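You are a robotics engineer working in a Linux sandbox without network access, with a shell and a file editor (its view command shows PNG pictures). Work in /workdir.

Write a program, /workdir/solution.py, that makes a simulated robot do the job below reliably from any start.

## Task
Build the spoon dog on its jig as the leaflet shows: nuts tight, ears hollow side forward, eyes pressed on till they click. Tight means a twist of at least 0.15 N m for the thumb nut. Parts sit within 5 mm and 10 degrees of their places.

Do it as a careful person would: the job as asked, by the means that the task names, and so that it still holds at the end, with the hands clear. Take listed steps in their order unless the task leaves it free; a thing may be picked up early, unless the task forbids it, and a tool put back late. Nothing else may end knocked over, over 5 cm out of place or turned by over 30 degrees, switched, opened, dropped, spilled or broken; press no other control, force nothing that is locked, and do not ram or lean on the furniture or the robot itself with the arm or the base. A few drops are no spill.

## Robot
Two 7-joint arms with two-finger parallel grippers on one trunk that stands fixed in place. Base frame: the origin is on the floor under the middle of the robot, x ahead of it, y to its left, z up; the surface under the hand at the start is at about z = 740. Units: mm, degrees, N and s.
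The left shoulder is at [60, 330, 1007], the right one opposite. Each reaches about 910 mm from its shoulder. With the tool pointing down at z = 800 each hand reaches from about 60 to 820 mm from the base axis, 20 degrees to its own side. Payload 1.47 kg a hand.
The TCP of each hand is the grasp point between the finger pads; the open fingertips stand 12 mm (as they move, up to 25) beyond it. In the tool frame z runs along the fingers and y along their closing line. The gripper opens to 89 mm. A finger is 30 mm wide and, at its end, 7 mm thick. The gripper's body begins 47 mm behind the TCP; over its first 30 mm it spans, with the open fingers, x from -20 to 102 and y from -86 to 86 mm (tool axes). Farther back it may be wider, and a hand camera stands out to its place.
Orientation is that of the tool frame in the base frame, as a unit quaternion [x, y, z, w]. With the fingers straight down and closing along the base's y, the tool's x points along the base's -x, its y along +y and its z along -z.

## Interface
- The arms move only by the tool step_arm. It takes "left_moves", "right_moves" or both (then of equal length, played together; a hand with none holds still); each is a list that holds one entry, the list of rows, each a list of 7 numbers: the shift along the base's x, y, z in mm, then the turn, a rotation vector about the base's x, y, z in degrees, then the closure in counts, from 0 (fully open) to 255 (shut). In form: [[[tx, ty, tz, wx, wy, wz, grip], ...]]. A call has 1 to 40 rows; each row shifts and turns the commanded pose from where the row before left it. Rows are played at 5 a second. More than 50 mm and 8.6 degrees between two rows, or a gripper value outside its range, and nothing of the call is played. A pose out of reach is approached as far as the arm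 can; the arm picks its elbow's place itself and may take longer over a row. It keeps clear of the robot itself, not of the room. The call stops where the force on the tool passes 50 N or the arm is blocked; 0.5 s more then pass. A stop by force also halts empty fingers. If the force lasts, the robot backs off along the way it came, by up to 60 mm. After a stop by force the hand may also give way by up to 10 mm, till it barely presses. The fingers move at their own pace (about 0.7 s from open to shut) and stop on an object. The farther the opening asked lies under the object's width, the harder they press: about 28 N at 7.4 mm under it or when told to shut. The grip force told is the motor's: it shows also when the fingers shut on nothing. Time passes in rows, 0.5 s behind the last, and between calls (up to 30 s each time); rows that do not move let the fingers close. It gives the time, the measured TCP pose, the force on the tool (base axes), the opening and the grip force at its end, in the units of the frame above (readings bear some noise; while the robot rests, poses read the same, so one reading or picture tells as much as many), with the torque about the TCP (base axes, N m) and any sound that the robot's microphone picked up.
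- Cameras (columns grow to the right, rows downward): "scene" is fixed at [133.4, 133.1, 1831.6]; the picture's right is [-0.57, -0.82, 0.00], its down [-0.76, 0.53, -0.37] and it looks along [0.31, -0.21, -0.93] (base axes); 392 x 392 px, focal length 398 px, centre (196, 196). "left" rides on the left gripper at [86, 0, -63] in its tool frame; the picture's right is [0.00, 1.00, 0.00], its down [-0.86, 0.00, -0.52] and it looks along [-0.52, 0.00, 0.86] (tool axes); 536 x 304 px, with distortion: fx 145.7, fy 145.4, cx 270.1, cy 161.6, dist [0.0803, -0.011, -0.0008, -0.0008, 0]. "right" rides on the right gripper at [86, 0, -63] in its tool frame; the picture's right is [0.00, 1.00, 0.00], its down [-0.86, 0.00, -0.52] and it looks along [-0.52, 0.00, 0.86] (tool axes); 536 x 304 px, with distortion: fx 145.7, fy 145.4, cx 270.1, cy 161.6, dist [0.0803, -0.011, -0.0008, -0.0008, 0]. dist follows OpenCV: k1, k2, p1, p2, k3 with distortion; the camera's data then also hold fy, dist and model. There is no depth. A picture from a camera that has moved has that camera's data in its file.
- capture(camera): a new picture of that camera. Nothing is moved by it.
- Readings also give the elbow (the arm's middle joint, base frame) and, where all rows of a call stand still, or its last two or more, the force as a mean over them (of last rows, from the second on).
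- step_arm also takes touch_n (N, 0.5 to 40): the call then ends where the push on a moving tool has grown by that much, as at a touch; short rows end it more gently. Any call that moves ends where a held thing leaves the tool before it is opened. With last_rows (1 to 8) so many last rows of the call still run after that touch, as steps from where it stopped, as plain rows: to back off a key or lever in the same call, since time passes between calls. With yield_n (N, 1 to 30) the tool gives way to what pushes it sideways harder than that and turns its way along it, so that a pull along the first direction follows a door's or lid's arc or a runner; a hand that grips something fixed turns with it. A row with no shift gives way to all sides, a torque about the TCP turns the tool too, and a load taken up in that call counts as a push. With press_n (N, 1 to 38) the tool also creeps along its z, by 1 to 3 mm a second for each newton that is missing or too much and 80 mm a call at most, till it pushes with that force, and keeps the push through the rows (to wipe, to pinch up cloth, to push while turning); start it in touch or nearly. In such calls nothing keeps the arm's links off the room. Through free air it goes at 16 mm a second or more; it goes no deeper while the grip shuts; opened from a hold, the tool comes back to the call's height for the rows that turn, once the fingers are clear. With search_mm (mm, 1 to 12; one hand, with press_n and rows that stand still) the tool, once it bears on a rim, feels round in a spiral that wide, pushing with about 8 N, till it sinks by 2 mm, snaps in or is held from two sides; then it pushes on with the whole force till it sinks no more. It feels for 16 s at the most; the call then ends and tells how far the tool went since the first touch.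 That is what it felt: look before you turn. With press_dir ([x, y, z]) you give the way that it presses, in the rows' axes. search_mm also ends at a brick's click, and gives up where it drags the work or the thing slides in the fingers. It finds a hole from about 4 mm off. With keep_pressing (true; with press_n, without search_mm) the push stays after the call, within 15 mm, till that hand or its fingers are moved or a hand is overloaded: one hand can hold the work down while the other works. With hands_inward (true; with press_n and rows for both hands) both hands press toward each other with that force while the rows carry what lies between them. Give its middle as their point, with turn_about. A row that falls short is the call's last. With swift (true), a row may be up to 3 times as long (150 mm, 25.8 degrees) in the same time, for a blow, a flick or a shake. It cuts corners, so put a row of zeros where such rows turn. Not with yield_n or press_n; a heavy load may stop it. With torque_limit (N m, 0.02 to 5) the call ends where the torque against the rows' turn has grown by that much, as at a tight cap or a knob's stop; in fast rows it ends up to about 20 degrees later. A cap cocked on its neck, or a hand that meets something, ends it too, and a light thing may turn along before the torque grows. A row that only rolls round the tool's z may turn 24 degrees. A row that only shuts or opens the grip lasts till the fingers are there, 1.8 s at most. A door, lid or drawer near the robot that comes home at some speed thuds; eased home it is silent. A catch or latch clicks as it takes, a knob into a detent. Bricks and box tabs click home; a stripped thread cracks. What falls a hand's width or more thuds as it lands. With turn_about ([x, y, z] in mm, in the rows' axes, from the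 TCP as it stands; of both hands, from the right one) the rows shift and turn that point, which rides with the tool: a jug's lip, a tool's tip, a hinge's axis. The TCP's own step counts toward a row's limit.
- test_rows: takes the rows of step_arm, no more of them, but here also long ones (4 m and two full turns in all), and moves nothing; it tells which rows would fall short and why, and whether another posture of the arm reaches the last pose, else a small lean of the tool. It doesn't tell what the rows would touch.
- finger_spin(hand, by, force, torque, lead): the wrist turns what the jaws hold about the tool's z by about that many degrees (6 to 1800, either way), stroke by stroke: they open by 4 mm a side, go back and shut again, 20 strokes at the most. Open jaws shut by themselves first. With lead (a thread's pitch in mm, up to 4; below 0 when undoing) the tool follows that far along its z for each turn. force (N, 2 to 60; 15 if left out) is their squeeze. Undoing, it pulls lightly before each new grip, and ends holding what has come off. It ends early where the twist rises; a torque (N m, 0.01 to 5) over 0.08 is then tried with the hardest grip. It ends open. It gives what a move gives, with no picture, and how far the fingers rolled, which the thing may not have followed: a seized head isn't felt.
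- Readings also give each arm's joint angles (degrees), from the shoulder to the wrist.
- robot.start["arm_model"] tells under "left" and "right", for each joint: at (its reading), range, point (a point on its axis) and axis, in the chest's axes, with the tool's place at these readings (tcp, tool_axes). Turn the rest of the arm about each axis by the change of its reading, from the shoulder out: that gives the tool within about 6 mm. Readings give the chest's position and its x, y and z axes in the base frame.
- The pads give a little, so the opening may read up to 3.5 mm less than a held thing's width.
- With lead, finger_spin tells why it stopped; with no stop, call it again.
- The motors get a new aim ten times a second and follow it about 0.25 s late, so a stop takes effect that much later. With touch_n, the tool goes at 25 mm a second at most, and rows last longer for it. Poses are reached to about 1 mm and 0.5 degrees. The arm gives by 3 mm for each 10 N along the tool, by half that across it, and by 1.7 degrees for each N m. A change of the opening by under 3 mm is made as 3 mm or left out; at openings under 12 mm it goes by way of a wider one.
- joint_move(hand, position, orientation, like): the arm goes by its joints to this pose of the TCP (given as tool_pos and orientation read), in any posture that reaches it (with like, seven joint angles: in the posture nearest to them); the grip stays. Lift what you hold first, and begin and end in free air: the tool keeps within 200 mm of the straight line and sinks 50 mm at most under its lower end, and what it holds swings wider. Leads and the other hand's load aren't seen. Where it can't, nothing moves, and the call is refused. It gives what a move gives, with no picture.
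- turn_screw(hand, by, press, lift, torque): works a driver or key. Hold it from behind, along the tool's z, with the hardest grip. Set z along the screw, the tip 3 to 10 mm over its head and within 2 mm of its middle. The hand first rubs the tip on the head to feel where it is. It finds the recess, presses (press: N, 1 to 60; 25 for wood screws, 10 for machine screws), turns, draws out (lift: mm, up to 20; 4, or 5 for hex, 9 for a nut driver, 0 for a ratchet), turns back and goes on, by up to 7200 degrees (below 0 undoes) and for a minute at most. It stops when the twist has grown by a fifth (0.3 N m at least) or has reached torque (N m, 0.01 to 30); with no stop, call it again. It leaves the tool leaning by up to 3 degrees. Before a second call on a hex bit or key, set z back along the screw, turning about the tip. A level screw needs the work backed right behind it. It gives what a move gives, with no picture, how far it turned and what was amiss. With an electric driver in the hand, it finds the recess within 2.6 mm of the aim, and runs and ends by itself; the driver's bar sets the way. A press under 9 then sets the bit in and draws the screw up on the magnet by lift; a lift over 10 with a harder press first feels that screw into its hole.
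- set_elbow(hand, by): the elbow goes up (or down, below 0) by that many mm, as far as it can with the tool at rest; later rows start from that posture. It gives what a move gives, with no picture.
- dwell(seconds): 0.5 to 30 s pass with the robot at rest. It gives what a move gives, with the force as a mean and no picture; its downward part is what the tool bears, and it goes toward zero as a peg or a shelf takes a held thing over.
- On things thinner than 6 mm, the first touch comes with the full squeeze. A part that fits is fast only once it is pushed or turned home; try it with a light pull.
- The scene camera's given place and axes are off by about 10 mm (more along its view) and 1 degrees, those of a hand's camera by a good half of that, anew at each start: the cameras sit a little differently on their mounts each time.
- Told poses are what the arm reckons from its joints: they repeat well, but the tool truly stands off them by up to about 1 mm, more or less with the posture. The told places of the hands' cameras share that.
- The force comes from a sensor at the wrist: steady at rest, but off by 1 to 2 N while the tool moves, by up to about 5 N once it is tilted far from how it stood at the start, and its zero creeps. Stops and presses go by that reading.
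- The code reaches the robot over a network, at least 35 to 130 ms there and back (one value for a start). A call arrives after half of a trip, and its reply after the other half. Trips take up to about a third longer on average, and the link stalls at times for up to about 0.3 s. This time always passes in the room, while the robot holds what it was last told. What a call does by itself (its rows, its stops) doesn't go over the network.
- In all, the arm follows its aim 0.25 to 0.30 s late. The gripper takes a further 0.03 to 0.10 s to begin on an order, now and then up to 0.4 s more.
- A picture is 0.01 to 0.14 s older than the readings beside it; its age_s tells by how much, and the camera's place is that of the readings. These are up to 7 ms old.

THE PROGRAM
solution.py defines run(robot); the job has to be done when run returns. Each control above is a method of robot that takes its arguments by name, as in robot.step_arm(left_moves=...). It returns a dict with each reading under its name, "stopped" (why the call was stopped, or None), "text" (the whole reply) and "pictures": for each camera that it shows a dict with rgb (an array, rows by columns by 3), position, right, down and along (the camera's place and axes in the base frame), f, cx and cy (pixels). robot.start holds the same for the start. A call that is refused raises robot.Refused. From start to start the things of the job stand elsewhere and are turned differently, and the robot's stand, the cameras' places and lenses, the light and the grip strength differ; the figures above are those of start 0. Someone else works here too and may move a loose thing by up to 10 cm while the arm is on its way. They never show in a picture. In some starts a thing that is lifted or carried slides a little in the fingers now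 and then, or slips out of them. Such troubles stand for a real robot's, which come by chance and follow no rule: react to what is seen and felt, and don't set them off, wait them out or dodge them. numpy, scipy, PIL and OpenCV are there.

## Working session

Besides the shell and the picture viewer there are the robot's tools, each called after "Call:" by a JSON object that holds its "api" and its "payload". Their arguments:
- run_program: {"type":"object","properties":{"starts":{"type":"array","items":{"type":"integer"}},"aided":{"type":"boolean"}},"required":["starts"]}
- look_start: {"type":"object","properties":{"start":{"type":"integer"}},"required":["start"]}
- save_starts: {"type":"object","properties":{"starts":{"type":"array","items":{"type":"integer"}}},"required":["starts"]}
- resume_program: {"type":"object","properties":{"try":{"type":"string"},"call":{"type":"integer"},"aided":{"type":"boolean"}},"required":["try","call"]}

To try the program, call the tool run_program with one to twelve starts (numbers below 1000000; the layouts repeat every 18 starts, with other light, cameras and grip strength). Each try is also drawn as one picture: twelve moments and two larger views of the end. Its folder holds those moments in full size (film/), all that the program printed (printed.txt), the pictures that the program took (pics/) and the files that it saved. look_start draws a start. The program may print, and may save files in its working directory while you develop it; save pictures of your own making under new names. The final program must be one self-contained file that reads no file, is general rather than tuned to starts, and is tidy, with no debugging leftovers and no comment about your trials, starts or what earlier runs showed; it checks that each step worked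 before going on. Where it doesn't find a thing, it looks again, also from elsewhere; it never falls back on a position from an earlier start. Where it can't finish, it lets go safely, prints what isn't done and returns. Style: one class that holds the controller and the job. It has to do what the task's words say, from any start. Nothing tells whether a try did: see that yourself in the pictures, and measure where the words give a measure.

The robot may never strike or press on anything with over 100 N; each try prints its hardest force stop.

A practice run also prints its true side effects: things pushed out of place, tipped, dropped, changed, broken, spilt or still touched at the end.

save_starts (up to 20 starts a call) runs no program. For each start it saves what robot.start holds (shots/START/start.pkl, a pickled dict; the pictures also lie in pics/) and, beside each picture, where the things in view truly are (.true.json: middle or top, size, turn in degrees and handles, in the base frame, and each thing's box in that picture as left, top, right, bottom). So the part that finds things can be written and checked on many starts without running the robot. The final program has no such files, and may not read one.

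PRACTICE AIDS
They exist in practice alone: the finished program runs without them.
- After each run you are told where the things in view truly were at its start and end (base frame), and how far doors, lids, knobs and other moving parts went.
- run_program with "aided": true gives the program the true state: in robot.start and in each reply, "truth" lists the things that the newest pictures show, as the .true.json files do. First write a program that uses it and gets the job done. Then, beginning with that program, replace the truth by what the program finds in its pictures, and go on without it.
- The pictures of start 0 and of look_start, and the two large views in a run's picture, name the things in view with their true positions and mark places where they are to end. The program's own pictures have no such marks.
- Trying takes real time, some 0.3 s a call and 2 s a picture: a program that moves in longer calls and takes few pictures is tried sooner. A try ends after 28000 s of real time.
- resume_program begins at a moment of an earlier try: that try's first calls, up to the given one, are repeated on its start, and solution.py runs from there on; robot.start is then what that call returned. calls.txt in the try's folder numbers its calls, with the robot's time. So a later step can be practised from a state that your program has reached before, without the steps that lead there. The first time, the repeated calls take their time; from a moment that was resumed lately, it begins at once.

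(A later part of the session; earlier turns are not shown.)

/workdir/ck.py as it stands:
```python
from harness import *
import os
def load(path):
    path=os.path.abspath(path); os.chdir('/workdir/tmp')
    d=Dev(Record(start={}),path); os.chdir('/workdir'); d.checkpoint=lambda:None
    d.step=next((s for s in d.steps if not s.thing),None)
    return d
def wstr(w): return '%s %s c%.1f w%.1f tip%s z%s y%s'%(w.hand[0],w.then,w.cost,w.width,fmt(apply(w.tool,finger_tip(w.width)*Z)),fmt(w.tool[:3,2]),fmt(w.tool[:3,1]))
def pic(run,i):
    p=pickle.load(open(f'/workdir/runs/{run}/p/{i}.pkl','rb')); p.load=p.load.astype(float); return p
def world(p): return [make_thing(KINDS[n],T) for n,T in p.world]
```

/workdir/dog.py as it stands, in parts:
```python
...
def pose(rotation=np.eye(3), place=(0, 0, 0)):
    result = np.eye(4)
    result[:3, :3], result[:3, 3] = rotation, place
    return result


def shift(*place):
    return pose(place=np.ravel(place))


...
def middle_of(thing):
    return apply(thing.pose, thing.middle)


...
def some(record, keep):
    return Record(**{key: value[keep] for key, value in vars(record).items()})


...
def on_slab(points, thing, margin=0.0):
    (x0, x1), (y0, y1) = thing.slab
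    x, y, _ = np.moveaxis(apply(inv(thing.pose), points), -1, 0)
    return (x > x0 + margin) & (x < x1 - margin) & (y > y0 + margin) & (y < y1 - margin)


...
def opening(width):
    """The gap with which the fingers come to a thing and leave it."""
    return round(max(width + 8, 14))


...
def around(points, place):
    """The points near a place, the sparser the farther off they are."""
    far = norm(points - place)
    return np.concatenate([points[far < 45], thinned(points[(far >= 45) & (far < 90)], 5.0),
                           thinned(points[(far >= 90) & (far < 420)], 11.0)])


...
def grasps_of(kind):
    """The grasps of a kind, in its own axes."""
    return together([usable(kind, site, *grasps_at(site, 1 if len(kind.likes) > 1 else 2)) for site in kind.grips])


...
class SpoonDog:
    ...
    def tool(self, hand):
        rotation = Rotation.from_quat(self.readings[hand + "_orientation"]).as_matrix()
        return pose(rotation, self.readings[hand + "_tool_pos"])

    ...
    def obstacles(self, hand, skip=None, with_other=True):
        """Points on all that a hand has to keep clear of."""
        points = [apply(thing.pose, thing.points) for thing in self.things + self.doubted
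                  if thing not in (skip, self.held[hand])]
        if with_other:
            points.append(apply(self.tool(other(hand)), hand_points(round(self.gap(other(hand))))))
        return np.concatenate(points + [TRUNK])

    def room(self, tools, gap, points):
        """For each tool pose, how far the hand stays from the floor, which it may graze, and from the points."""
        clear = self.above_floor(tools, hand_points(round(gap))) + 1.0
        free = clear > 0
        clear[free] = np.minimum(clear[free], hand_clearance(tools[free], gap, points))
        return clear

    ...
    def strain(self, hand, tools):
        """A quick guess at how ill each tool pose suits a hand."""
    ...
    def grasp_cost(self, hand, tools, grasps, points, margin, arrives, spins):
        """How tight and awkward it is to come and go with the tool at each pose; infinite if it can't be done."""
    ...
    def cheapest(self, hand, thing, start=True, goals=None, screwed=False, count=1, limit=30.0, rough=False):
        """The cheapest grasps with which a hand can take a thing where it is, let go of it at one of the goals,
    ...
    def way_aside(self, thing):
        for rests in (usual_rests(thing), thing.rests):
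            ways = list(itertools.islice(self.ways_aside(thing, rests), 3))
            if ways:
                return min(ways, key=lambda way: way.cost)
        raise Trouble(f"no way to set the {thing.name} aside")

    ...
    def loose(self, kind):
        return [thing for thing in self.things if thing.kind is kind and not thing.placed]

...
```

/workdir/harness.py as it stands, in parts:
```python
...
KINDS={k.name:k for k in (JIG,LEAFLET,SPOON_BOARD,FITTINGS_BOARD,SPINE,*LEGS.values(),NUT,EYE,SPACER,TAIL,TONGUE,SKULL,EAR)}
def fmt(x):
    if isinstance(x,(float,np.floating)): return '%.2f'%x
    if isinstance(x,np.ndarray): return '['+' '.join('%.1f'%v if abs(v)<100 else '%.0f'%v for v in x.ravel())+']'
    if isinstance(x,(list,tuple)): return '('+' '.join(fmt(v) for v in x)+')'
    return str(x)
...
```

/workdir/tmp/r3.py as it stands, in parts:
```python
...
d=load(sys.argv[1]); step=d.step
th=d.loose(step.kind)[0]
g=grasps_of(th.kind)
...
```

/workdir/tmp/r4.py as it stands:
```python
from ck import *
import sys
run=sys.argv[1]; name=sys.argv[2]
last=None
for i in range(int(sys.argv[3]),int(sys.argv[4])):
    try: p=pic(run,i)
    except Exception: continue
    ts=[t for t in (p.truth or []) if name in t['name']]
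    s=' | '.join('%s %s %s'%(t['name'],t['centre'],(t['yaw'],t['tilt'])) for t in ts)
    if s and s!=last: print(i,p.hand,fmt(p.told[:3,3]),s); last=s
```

View /workdir/tmp/v.png

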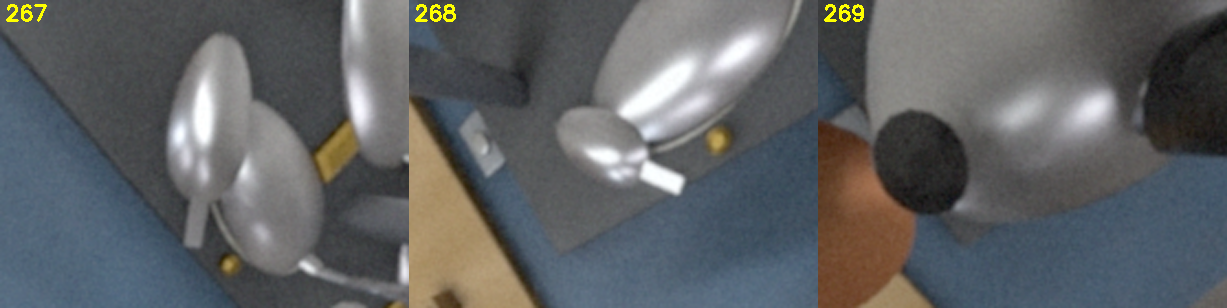

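```bash
cd /workdir && export OPENBLAS_NUM_THREADS=1 OMP_NUM_THREADS=1 && ./py tmp/r4.py 035_start61 "eye" 0 223 | cut -c1-200 | awk '{k=$0; sub(/^[^]]*\] /,"",k); if(!(k in s)){s[k]=1; print}}' | head -20; grep "found" runs/035_start61/log.txt | cut -c1-330 | head -6;  ./cl 035_start61 655 657 left | cut -c1-200
```

```text
0 left [370 89.8 1070] bead eye [294.0, -264.0, 746.0] (-148.0, 0)
1 left [440 221 1070] bead eye [520.0, 78.0, 758.0] (-136.0, 0)
190 left [435 110 848] bead eye [516.0, 76.0, 758.0] (-131.0, 0)
[68 t107 c33 p26] found ((nut 0.80 [701 -202 749]) (nut 0.78 [374 54.0 749]) (right hind leg 0.73 [486 -70.0 791]) (nut 0.72 [361 106 749]) (spine 0.71 [452 171 791]) (right front leg 0.71 [584 -92.0 791]) (left hind leg 0.76 [805 -179 795]))
[68 t107 c41 p26] found ((eye 0.77 [293 -263 747]) (eye 0.57 [519 79.0 758]))
[86 t164 c60 p35] found ((left front leg 0.70 [498 -211 795]))
[145 t311 c91 p52] found ((right front leg 0.71 [520 -110 761]))
[665 t1838 c228 p194] found ()
[693 t1889 c238 p206] found ((eye 0.45 [531 74.0 758]))
655 step_arm {} " tool_pos: [293.0, -268.6, 787.5] ft_force: [-0.4, -1.0, -0.3] finger_gap: 12.0
656 step_arm {} " tool_pos: [590.5, 258.7, 1014.1] ft_force: [0.0, -0.5, 0.1] finger_gap: 0.0 heard: thud stopped in row 32 (left hand): the held thing left the tool; the commanded pose is now the mea

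657 step_arm {} " tool_pos: [590.5, 258.7, 1014.2] ft_force: [0.2, -0.5, 0.0] finger_gap: 0.0
```

```bash
cd /workdir && export OPENBLAS_NUM_THREADS=1 OMP_NUM_THREADS=1 && ls runs/035_start61/*.pkl | sed 's#runs/035_start61/c##g;s/.pkl//' | sort -n | tr '\n' ' '; cat > tmp/r5.py <<'E'
from ck import *
import sys,time
d=load(sys.argv[1]); step=d.step; print(step.name, d.held)
for th in d.loose(EYE):
    print(fmt(middle_of(th)), fmt(th.pose[:3,2]), on_slab(middle_of(th),d.jig,-4))
    for hand in HANDS:
        t=time.time(); ws=d.cheapest(hand,th,count=3,limit=100); print(hand,[wstr(w) for w in ws],round(time.time()-t,1))
    try: print(wstr(d.way_aside(th)))
    except Trouble as e: print(e)
for t in d.things: print(t.name,fmt(middle_of(t)))
E
./py tmp/r5.py runs/035_start61/c86.pkl
```

```text
86 98 122 151 162 182 207 217 241 253 277 287 303 315 338 349 372 386 412 426 454 466 494 506 529 540 571 581 604 615 644 655 701 715 729 spine {'left': None, 'right': None}
[293 -263 747] [0.0 0.0 1.0] False
left ['l mount c3.4 w11.6 tip[0.0 11.6 5.3] z[0.0 0.3 -1.0] y[1.0 0.0 0.0]', 'l mount c3.4 w11.6 tip[0.0 -11.6 5.3] z[0.0 -0.3 -1.0] y[1.0 0.0 0.0]', 'l mount c3.6 w11.6 tip[0.0 -0.0 2.3] z[0.0 -0.0 -1.0] y[1.0 0.0 0.0]'] 0.3
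right ['r mount c3.7 w11.6 tip[0.0 -11.6 5.3] z[0.0 -0.3 -1.0] y[1.0 0.0 0.0]', 'r mount c3.7 w11.6 tip[0.0 -11.4 6.3] z[0.0 -0.3 -1.0] y[1.0 0.0 0.0]', 'r mount c4.0 w11.6 tip[0.0 11.6 5.3] z[0.0 0.3 -1.0] y[1.0 0.0 0.0]'] 0.1
l set down c3.7 w11.6 tip[0.0 -0.0 2.3] z[0.0 -0.0 -1.0] y[1.0 0.0 0.0]
[519 78.7 758] [-0.0 0.0 1.0] True
left [] 0.2
right [] 0.2
no way to set the eye aside
jig [519 191 804]
leaflet [729 213 868]
spoon board [435 515 767]
fittings board [369 -119 750]
tongue [436 499 767]
skull [341 486 778]
tail [399 -136 793]
ear [399 -74.5 779]
ear [399 -24.1 779]
spacer [399 -179 759]
spacer [400 -224 759]
nut [701 -202 749]
nut [374 53.5 749]
right hind leg [486 -70.4 791]
nut [361 106 749]
spine [452 171 791]
right front leg [584 -92.3 791]
left hind leg [805 -179 795]
eye [293 -263 747]
eye [519 78.7 758]
left front leg [498 -211 795]
```

```bash
cd /workdir && export OPENBLAS_NUM_THREADS=1 OMP_NUM_THREADS=1 && sed -i 's/^th=d.loose(step.kind)\[0\]/th=d.loose(KINDS[sys.argv[2]])[int(sys.argv[3])]/; s/\[:10\]/[:7]/; s/<50))/<70))/' tmp/r3.py && ./py tmp/r3.py runs/035_start61/c86.pkl eye 1; ./py tmp/r3.py runs/035_start61/c729.pkl eye 0; sed -n '/^def floor_under/,/^def [a-z]*(/p;/^def on_slab/,/^$/p;/^def from_rim/,/^$/p' src/*.py
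```

```text
635
left 2.6 floor w 11.6 x [-0.0 0.9 0.5] z [-0.0 0.5 -0.9] aw [0. 0.] [0.]
left 2.6 floor w 11.6 x [0.0 -0.9 -0.5] z [-0.0 0.5 -0.9] aw [0. 0.] [0.]
left 2.0 floor w 11.6 x [-0.0 0.7 0.7] z [-0.0 0.7 -0.7] aw [0.1 0.1] [0.1]
left 1.7 floor w 11.6 x [-0.0 0.9 0.5] z [-0.0 0.5 -0.9] aw [0. 0.] [0.]
left 1.7 floor w 11.6 x [0.0 -0.9 -0.5] z [-0.0 0.5 -0.9] aw [0. 0.] [0.]
left 1.3 floor w 11.6 x [-0.0 0.7 0.7] z [-0.0 0.7 -0.7] aw [0.1 0.1] [0.1]
left 0.9 floor w 11.6 x [0.5 -0.8 -0.3] z [-0.1 0.2 -1.0] aw [0. 0.] [0.]
right 2.6 floor w 11.6 x [-0.0 0.9 0.5] z [-0.0 0.5 -0.9] aw [0.2 0.2] [0.2]
right 2.6 floor w 11.6 x [0.0 -0.9 -0.5] z [-0.0 0.5 -0.9] aw [0.2 0.2] [0.2]
right 2.0 floor w 11.6 x [-0.0 0.7 0.7] z [-0.0 0.7 -0.7] aw [0.5 0.5] [0.5]
right 1.7 floor w 11.6 x [-0.0 0.9 0.5] z [-0.0 0.5 -0.9] aw [0.2 0.2] [0.2]
right 1.7 floor w 11.6 x [0.0 -0.9 -0.5] z [-0.0 0.5 -0.9] aw [0.2 0.2] [0.2]
right 1.3 floor w 11.6 x [-0.0 0.7 0.7] z [-0.0 0.7 -0.7] aw [0.5 0.5] [0.5]
right 0.9 floor w 11.6 x [0.5 -0.8 -0.3] z [-0.1 0.2 -1.0] aw [0. 0.] [0.]
635
left -0.1 eye536 w 11.6 x [-0.6 0.6 0.5] z [0.0 0.6 -0.8] aw [inf inf] [inf]
left -0.1 eye536 w 11.6 x [0.6 -0.6 -0.5] z [0.0 0.6 -0.8] aw [0.1 0. ] [0.1]
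left -0.5 eye536 w 11.6 x [0.6 -0.6 -0.5] z [0.0 0.6 -0.8] aw [0.1 0. ] [0.1]
left -0.5 eye536 w 11.6 x [-0.6 0.6 0.5] z [0.0 0.6 -0.8] aw [inf inf] [inf]
left -0.9 right hind leg640 w 11.6 x [-0.7 0.4 0.6] z [-0.3 0.6 -0.7] aw [inf inf] [inf]
left -1.1 eye536 w 11.6 x [-0.6 0.5 0.6] z [-0.2 0.7 -0.7] aw [inf inf] [inf]
left -1.2 floor w 11.6 x [-0.6 0.8 0.2] z [0.2 0.4 -0.9] aw [inf inf] [inf]
right -0.1 eye536 w 11.6 x [-0.6 0.6 0.5] z [0.0 0.6 -0.8] aw [0.3 0.3] [0.3]
right -0.1 eye536 w 11.6 x [0.6 -0.6 -0.5] z [0.0 0.6 -0.8] aw [0.3 0.3] [0.3]
right -0.2 right hind leg640 w 11.6 x [-0.5 0.2 0.8] z [-0.3 0.8 -0.5] aw [1.1 1. ] [1.1]
right -0.3 floor w 11.6 x [-0.5 0.2 0.8] z [-0.3 0.8 -0.5] aw [1.1 1.1] [1.1]
right -0.5 eye536 w 11.6 x [-0.6 0.6 0.5] z [0.0 0.6 -0.8] aw [0.3 0.3] [0.3]
right -0.5 eye536 w 11.6 x [0.6 -0.6 -0.5] z [0.0 0.6 -0.8] aw [0.3 0.3] [0.3]
right -0.9 right hind leg640 w 11.6 x [-0.7 0.4 0.6] z [-0.3 0.6 -0.7] aw [0.2 0.2] [0.2]
def from_rim(points, jig):
    """How far points lie within the table's rim."""
    (x0, x1), (y0, y1) = TABLE_TOP
    x, y = points[..., 0] - jig.pose[0, 3], points[..., 1] - jig.pose[1, 3]
    return np.minimum(np.minimum(x - x0, x1 - x), np.minimum(y - y0, y1 - y))

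def on_slab(points, thing, margin=0.0):
    (x0, x1), (y0, y1) = thing.slab
    x, y, _ = np.moveaxis(apply(inv(thing.pose), points), -1, 0)
    return (x > x0 + margin) & (x < x1 - margin) & (y > y0 + margin) & (y < y1 - margin)

def floor_under(points, things, margin=-3.0):
    """The height of the table, or of a slab on it, under points. Beyond the table's edge things may hang lower."""
    height = np.full(points.shape[:-1], TABLE)
    for thing in sorted(things, key=lambda thing: thing.kind is not JIG):
        if thing.kind is JIG:
            height[~on_table(points, thing, -6.0)] -= 50
        if thing.slab:
            height[on_slab(points, thing, margin)] = thing.pose[2, 3]
    return height


def rough_poses(kind, volume, things, count, swing):
    """The poses in which a shape, lying on the floor, fills most of what the pictures agree on. With `swing`,
    also the best of them turned about its foot, which may be all that showed against the table."""
    share = volume.share[kind.colour]
    spread = kind.points[np.unique(np.round(kind.points / (0.06 * kind.radius + 2)), axis=0, return_index=True)[1]]
    spread = np.random.default_rng(0).permutation(spread)[:150]
    anchor = spread[norm(spread[:, None] - spread).clip(0, 12).sum(1).argmin()]
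    padded, rated = np.pad(share, 1), []
    for rest in kind.rests:
        rise = TABLE + apply(rest, anchor)[2] - volume.low[2]
        layers = slice(int(max(0, rise - 3) / CELL), int((rise + 17) / CELL) + 1)
        cells = np.argwhere(share[:, :, layers] > 0.35) + [0, 0, layers.start]
        cells = np.int32(cells[np.argsort(-share[tuple(cells.T)])[:8000:1 + len(cells) // 3000]])
        for yaw in range(0, 360, int(np.clip(250 / kind.radius, 4, 30))) if len(cells) else ():
            T = pose((turn(Z, yaw) @ rest)[:3, :3])
            steps, kept = np.int32(np.round(apply(T, spread - anchor) / CELL)) + 1, cells
            for used, keep in ((14, 120), (len(steps), 3)):
                at = (kept[:, None] + steps[:used]).clip(0, np.int32(padded.shape) - 1)
                merit = padded[at[..., 0], at[..., 1], at[..., 2]].mean(1)
                best = np.argsort(-merit)[:keep]
                kept = kept[best]
            rated += [(value, shift(volume.low + cell * CELL) @ T @ shift(-anchor))
                      for value, cell in zip(merit[best], kept)]
    rated = distinct(kind, rated, 3 * count, 0.25 * kind.radius + 4)
    rated = [closer_pose(kind, volume, things, T, spread) for _, T in rated]
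    poses = [T for share, T in distinct(kind, rated, count, 0.1 * kind.radius + 3) if share > 0.33]
    if swing and poses:
        points = apply(poses[0], kind.points)
        foot = shift(points[points[:, 2] < points[:, 2].min() + 12].mean(0))
        poses += [closer_pose(kind, volume, things, foot @ spin @ inv(foot) @ poses[0], spread)[1] for spin in SPINS]
    return poses


def closer_pose(kind, volume, things, T, spread):
    """How well a shape fills the volume in the best pose near that one, and that pose."""
    middle = apply(T, kind.middle)

    def poses(guesses):
        result = np.tile(np.eye(4), (len(guesses), 1, 1))
        result[:, :3, :3] = Rotation.from_rotvec(guesses[:, 3:], degrees=True).as_matrix()
        result[:, :3, 3] = middle + guesses[:, :3]
        return result @ shift(-middle) @ T

    def merit(guesses):
        points = apply(poses(guesses), spread)
        height = (points[..., 2] - floor_under(points, things)).min(1)
        return filled(volume, kind.colour, points).mean(1) - 0.02 * np.maximum(np.abs(height - 0.5) - 2, 0)

    best = climb(merit, np.array([3, 3, 4, 5, 5, 5]), 120, 5)[None]
    return merit(best)[0], poses(best)[0]


def set_down(thing, things):
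    """Raises or lowers a thing onto the floor."""
    points = apply(thing.pose, thing.points)
    under = points[norm((points - points.mean(0))[:, :2]) < 30]
    lowest = points[points[:, 2] < points[:, 2].min() + 1]
    thing.pose[2, 3] += np.median(floor_under(lowest if len(lowest) > 8 else under, things)) - points[:, 2].min()


def stands(thing):
```

```bash
cd /workdir && export OPENBLAS_NUM_THREADS=1 OMP_NUM_THREADS=1 && cat > tmp/r6.py <<'E'
from ck import *
import sys,time
d=load(sys.argv[1]); th=d.loose(KINDS[sys.argv[2]])[int(sys.argv[3])]
g=grasps_of(th.kind)
tools=((th.pose@th.likes)[None]@g.tool[:,None]); I=np.repeat(np.arange(len(g.cost)),len(th.likes)); tools=tools.reshape(-1,4,4)
hand='left'
s=d.strain(hand,tools); print('finite strain',np.isfinite(s).sum())
pts=d.obstacles(hand,th,False); near=around(pts,middle_of(th))
w=g.width[0]
c=d.room(tools,opening(w),near); ok=np.flatnonzero(c>1.3); print(len(ok))
for k in ok:
    T=tools[k]
    print(round(c[k],1),fmt(T[:3,2]),fmt(T[:3,0]),'strain',s[k],'cost',round(g.cost[I[k]],1),'backs',fmt(d.room(np.array([T@shift(0,0,-b) for b in (25,50,75)]),opening(w),near)),d.grasp_cost(hand,T[None],some(g,I[[k]]),pts,1.3,False,False))
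E
./py tmp/r6.py runs/035_start61/c86.pkl eye 1
```

```text
finite strain 4718
6
2.6 [-0.0 0.5 -0.9] [0.0 -0.9 -0.5] strain 0.5618080780667878 cost 3.0 backs [10.1 13.3 13.3] [inf]
1.7 [-0.0 0.5 -0.9] [0.0 -0.9 -0.5] strain 0.5618080780667878 cost 2.1 backs [9.7 13.3 13.3] [inf]
2.6 [-0.0 0.5 -0.9] [-0.0 0.9 0.5] strain 0.5618080780600389 cost 3.0 backs [10.1 22.1 25.0] [inf]
1.7 [-0.0 0.5 -0.9] [-0.0 0.9 0.5] strain 0.5618080780600389 cost 2.1 backs [9.7 21.7 25.0] [inf]
2.0 [-0.0 0.7 -0.7] [-0.0 0.7 0.7] strain 1.2645868169567884 cost 3.1 backs [15.0 15.0 15.0] [inf]
1.3 [-0.0 0.7 -0.7] [-0.0 0.7 0.7] strain 1.2645868169567884 cost 2.2 backs [15.0 15.0 15.0] [inf]
```

```bash
cd /workdir && export OPENBLAS_NUM_THREADS=1 OMP_NUM_THREADS=1 && cat tmp/s2.py; for r in 024 028 033 035; do ./py tmp/s2.py $r; done 2>&1 | cut -c1-170
```

```text
import sys,glob,re,numpy as np
for f in sorted(sum([glob.glob(f'runs/{r}_start*/log.txt') for r in sys.argv[1:]],[])):
    calls={int(l.split()[0]):l for l in open(f.replace('log.txt','calls.log'))}
    L=[re.match(r'\[(\d+) t(\d+)[^\]]*\] (.*)',l) for l in open(f)]; L=[(int(m[1]),int(m[2]),m[3]) for m in L if m]
    for i,(n,t,x) in enumerate(L):
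        if x.startswith('way '): way=re.match(r'way (.*) (left|right) ',x)
        if x.startswith('closed'): t0,n0=t,n
        if x.startswith('TROUBLE') and 'slipped' in x:
            name=re.search(r'the (.*) slipped',x)[1]
            def pos(n,h): return np.array(eval(re.search(h+r'_tool_pos: (\[[^\]]*\])',calls[n])[1]))
            h=[h for h in('left','right') if float(re.search(h+r'_finger_gap: ([\d.]+)',calls[n])[1])<0.8]; h=way[2] if way[2] in h or not h else h[0]
            p=pos(n,h); q=None
            for n2,t2,y in L[i+1:i+14]:
                m=re.search(r'\('+name+r' [\d.]+ \[([^\]]*)\]',y) if y.startswith('found') else None
                if m: q=np.array(m[1].split(),float); break
            print(f.split('/')[1],name,'z-740',round(p[2]-740),'at',p[:2].round(),'went',None if q is None else (q-p)[:2].round(),None if q is None else round(np.linalg.norm((q-p)[:2])))
024_start1 left front leg z-740 148 at [ 514. -231.] went [-11.  44.] 45
024_start14 eye z-740 304 at [468. 189.] went [-31.  60.] 68
024_start4 right hind leg z-740 138 at [ 564. -107.] went [-25.  12.] 28
024_start4 spacer z-740 172 at [646.   9.] went [  9. -29.] 30
024_start4 nut z-740 158 at [527. 143.] went [ 6. -6.] 9
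024_start5 left hind leg z-740 186 at [578. -39.] went [-44. -42.] 61
028_start21 spine z-740 181 at [497. 139.] went None None
028_start24 spacer z-740 249 at [574. -10.] went [ -53. -107.] 120
028_start24 spacer z-740 58 at [458.  26.] went [ 3. 10.] 10
028_start25 skull z-740 153 at [421. 405.] went [-38.  32.] 50
028_start25 skull z-740 153 at [419. 377.] went [-18.  52.] 55
028_start25 nut z-740 190 at [461. 126.] went [-47.  67.] 82
028_start25 nut z-740 180 at [451. 102.] went [ -9. -16.] 18
028_start26 ear z-740 149 at [440. -38.] went [-16. -50.] 52
028_start26 ear z-740 215 at [438.  39.] went [17. 63.] 66
028_start29 right front leg z-740 236 at [324.  82.] went [ 67. -59.] 89
028_start29 left hind leg z-740 179 at [ 562. -260.] went [ 27. -20.] 34
028_start29 nut z-740 191 at [466. -47.] went [  8. -26.] 27
028_start33 right hind leg z-740 362 at [556. -12.] went [ -12. -235.] 235
033_start40 right front leg z-740 287 at [ 716. -135.] went [-15.  34.] 37
033_start40 left front leg z-740 144 at [ 619. -186.] went [-22. -11.] 25
033_start40 nut z-740 222 at [622. 259.] went None None
033_start41 nut z-740 65 at [ 525. -137.] went [2. 2.] 3
033_start41 nut z-740 243 at [467. 126.] went [ -96. -249.] 267
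033_start41 eye z-740 169 at [475.  51.] went [  6. -58.] 58
033_start44 nut z-740 112 at [489.  84.] went [-83.  78.] 114
033_start46 left hind leg z-740 184 at [594. 121.] went [-26. -53.] 59
035_start50 right front leg z-740 209 at [514. 148.] went [29. 26.] 39
035_start50 right front leg z-740 208 at [513. 145.] went [28. 48.] 56
035_start51 right front leg z-740 210 at [363.  32.] went None None
035_start54 spine z-740 167 at [509.  53.] went [82. -8.] 82
035_start54 spine z-740 251 at [457.  97.] went [-69. -12.] 70
035_start54 right hind leg z-740 208 at [534. -92.] went [ -92. -127.] 157
035_start54 eye z-740 233 at [533.  94.] went None None
035_start55 left front leg z-740 243 at [ 512. -233.] went [125.  19.] 126
035_start55 tail z-740 250 at [459.  18.] went [ -22. -222.] 223
035_start55 tail z-740 29 at [291. 156.] went [ 20. -31.] 37
035_start55 eye z-740 204 at [363. 117.] went None None
035_start58 spacer z-740 234 at [564.  37.] went [  4. -11.] 11
035_start58 spacer z-740 146 at [586. -94.] went [4. 8.] 9
035_start58 nut z-740 53 at [689.  19.] went [10. 56.] 57
035_start58 ear z-740 207 at [544. 128.] went [-15. -68.] 70
035_start60 spine z-740 110 at [548. 169.] went [47.  3.] 47
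035_start60 spine z-740 149 at [685. 249.] went [-88. -37.] 96
035_start61 right front leg z-740 138 at [ 554. -124.] went [-34.  14.] 37
035_start61 eye z-740 274 at [590. 259.] went [ -60. -185.] 194
```

```bash
cd /workdir && W=170 X="agree\|elbow\|route\|board\|watch\|peck\|tight" ./lg 035_start59 690 200 | sed -n '/===== left ear/,/closely ear/p' | head -70
```

```text
[739 p210] ===== left ear
[739 p210] way ear left mount 0.29 width 7.00 tip [1.9 -0.0 30.0] z [0.0 -0.0 -1.0] leans (6 1)
[746 p213] locate ear 0.47 was 0.43 [0.5 -0.6 0.0 0.7 1.3 -0.6]
[748 p213] at grasp ear [0.2 -0.4 -0.2]
[749 p213] closed 7.10 for 7.00 (-0.50 0.70 -0.10)
[749 p213] lift 0 8.32 8.32 12.00
[750 p213] --- mount
[756 p216] align skull 0.55 673 [0.2 0.2 -0.7 -0.2 1.2 0.2]
[763 p218]   first fit 0.49
[763 p218] in hand ear 0 -20 0.54 375 [-4.1 1.5 3.6] [-0.8 -20.9 0.7]
[763 p218]    truth [-8.6 -1.8 -3.9] tilt 21.15 1
[763 p218] --- mount
[769 p221] align skull 0.51 595 [0.1 0.5 -1.9 -0.6 1.8 0.5]
[774 p223] in hand ear 0 0 0.54 359 [0.3 -0.0 0.3] [0.2 -1.7 0.1]
[774 p223]    truth [-6.2 -1.5 -6.4] tilt 2.26 19
[777 p223]   in after 1 left ear [0.2 0.2 3.6]
[778 p223]   down [-0.5 0.5 -3.5] False (-0.60 0.60 -0.50)
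[779 p223] TROUBLE the left ear stays -3.5 mm off its seat
[779 p223] --- mount
[785 p226] align skull 0.49 589 [-0.1 0.5 -0.5 -0.2 0.5 0.5]
[790 p228] in hand ear 0 0 0.58 442 [0.3 0.1 -0.5] [-0.1 -1.3 -0.3]
[790 p228]    truth [-5.9 -1.4 -5.9] tilt 3.15 20
[793 p228]   in after 1 left ear [0.6 0.3 2.8]
[794 p228]   down [0.8 0.4 -3.1] False (-0.60 0.60 -0.70)
[795 p228] TROUBLE the left ear stays -3.1 mm off its seat
[795 p228] --- mount
[801 p231] align skull 0.50 574 [0.2 -0.5 -0.0 0.2 -0.1 -0.6]
[806 p233] in hand ear 0 0 0.51 381 [-0.2 -0.2 -0.7] [-0.3 3.1 0.6]
[806 p233]    truth [-6.5 -1.6 -6.1] tilt 3.28 22
[809 p233]   in after 1 left ear [-0.6 -0.1 3.4]
[810 p233]   down [0.1 -0.7 -3.8] False (-0.30 0.60 0.30)
[811 p233] TROUBLE the left ear stays -3.8 mm off its seat
[811 p233] --- mount
[817 p236] align skull 0.49 587 [-0.3 0.0 -0.2 1.2 0.2 0.2]
[822 p238] in hand ear 0 0 0.51 328 [0.5 -0.4 -0.8] [-0.9 2.3 1.7]
[822 p238]    truth [-5.5 -0.6 -4.4] tilt 2.97 19
[825 p238]   in after 1 left ear [-0.2 0.4 3.3]
[826 p238]   down [0.2 0.0 -2.3] False (-0.80 0.80 1.90)
[828 p238] heard thud
[832 p240] inspect left ear 0.26 146 [-0.4 -1.0 -0.3] [-0.8 0.9 -0.6]
[838 p243] inspect left ear 0.26 260 [-2.0 0.9 -3.3] [3.1 -0.4 -6.3]
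[846 p247] found ((ear 0.62 [528 119 755]))
[852 p250] closely ear 0.62 0.66 [527 119 755] up [-1.0 -0.1 0.0] moved 0.80
```

```bash
cd /workdir && sed -n '/^def reconsidered/,$p' src/f_find.py; sed -n '/^def fit(/,/^def calibrate/p' src/e_fit.py
```

```text
def reconsidered(pictures, jig, thing, others):
    """A thing in the pose, of all that it may have about its place, that the pictures bear out best."""
    reach = 25 + 1.7 * thing.radius
    low = np.append(middle_of(thing)[:2] - reach, TABLE - 2)
    high = np.append(middle_of(thing)[:2] + reach, TABLE + TALLEST_PART + 16)
    found = find_parts(pictures, jig, others, [thing.kind], low, high, 0.27, 1.0)[0]
    best = max([tried(pictures, thing.kind, thing.pose, others)] + found, key=lambda thing: thing.score)
    long = np.linalg.eigh(np.cov(thing.points.T))[1][:, 2]
    way, guesses = best.pose[:3, :3] @ long, []
    for rest, flip in itertools.product(thing.rests, (0, 180)):
        lies = rest[:3, :3] @ long
        yaw = np.degrees(np.arctan2(way[1], way[0]) - np.arctan2(lies[1], lies[0]))
        guess = make_thing(thing.kind, turn(Z, flip + yaw) @ rest)
        guess.pose[:3, 3] += middle_of(best) - middle_of(guess)
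        set_down(guess, others)
        guesses.append(tried(pictures, thing.kind, tried(pictures, thing.kind, guess.pose, others).pose, others))
    return max([best] + guesses, key=lambda thing: thing.score)


def perched_nut(pictures, place, things):
    """A nut that lies on other things about a place, where the pictures agree on brass that isn't known, or None."""
    cells = place + CELL * np.mgrid[-20:21, -20:21, -20:13].T
    maps = [np.float32((-colours(picture)[..., 0] - 0.6) / 0.6).clip(0, 1)
            * (1 - covered(picture, [thing for thing in things if thing.kind is NUT])) for picture in pictures]
    share = gaussian_filter(blend(pictures, maps, cells.reshape(len(cells), -1, 3)).reshape(cells.shape[:3]), 2.5)
    if share.max() < 0.42:
        return None
    middle, fits = cells[np.unravel_index(share.argmax(), share.shape)], []
    for lean, spin in itertools.product((20, 55, 90, 125, 160), SPINS[::2]):
        fits.append(make_thing(NUT, shift(middle) @ spin @ turn(Y, lean) @ shift(-NUT.middle)))
        for doubt in ((3, 3, 3, 12, 12, 12), (1.5, 1.5, 1.5, 5, 5, 5)):
            fits[-1].score = fit(pictures, fits[-1], np.array(doubt), things)
    return max(fits, key=lambda thing: thing.score)
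def fit(pictures, body, doubt, others=(), axes=None, rounds=3, search=True):
    """Moves a body onto its edges in the pictures. `doubt` is how far off it may be, as shifts and turns
    (degrees) in `axes`, a pose that stands at the body's middle unless it is given. Returns the share of
    its edges that the pictures bear out."""
    axes = shift(apply(body.pose, body.middle)) if axes is None else axes
    doubt = np.concatenate([doubt[:3], np.radians(doubt[3:])])
    drift, score, body.marks = np.zeros(6), 0.0, 0
    others = [each for each in others if each is not body
              and norm(middle_of(each) - middle_of(body)) < 110 + 1.7 * (each.radius + body.radius)]
    for turn_number in range(rounds if pictures else 0):
        wide = search and turn_number == 0
        swing = 2 * (doubt[:3].max() + doubt[3:].max() * body.radius) if wide else 0
        nearest = min(norm(camera(picture)[:3, 3] - axes[:3, 3]) for picture in pictures)
        reach = int(np.clip(swing * 170 / nearest, 3, 16))
        groups = [(picture, observe(picture, body, screens(picture, [body, *others]), reach)) for picture in pictures]
        groups = [(picture, marks) for picture, marks in groups if marks is not None]
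        if not groups:
            return 0.0
        found = pooled([marks for _, marks in groups])
        body.marks = len(found.weight)
        jacobian = np.vstack([leverage(marks, inv(camera(picture)) @ axes) for picture, marks in groups])
        step = best_guess(found, jacobian, doubt) if wide else np.zeros(6)
        step = settle(found, jacobian, doubt, drift, step, (1.2, 1.0, 0.8, 0.7, 0.6, 0.6))
        body.pose = axes @ twist(step) @ inv(axes) @ body.pose
        axes, drift = axes @ shift(step[:3]), drift + step
        score = (agreement(found, jacobian @ step).max(1) * found.weight).sum() / (found.weight.sum() + 5)
    return float(score)


def climb(merit, doubt, count=1500, rounds=6):
    """The best of ever closer random guesses about zero; `merit` rates a stack of them."""
    chance = np.random.default_rng(0)
    best = np.zeros((1, len(doubt)))
    for spread in 0.55 ** np.arange(rounds):
        fresh = best[chance.integers(len(best), size=count)] + spread * doubt * chance.normal(size=(count, len(doubt)))
        best = np.vstack([best, fresh])
        best = best[np.argsort(-merit(best))[:10]]
    return best[0]


def mount_by_fingers(pictures):
    """A camera's rough pose on its tool, from the dark shape that its fingers keep in all pictures."""
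    picture = pictures[0]
    light = np.max([each.rgb.max(2) for each in pictures], 0).astype(np.float32)
    light = np.log(cv2.GaussianBlur(light, (0, 0), 1.0).clip(10, 110))
    fingers = Record(mesh=finger_mesh(picture.gap), pose=picture.told)
    marks = outline(picture, fingers.mesh, fingers.pose)
    faces = screens(picture, [fingers], pads=False)
    outward = unit(np.cross(marks.along, marks.points))
    outward *= np.sign((outward * marks.outward).sum(1))[:, None]
    outer, inner = marks.points + 1.5 * outward, marks.points - 1.5 * outward
    free = marks.rim & ~hidden(3 * outer, faces)

    def merit(shifts):
        return (sample(light, pixels(picture, outer[free] - shifts[:, None]))
                - sample(light, pixels(picture, inner[free] - shifts[:, None]))).mean(1)

    return picture.mounts[picture.hand] @ shift(climb(merit, np.array([7.0, 7.0, 11.0])))


def calibrate(pictures, jig, jig_doubt):
```

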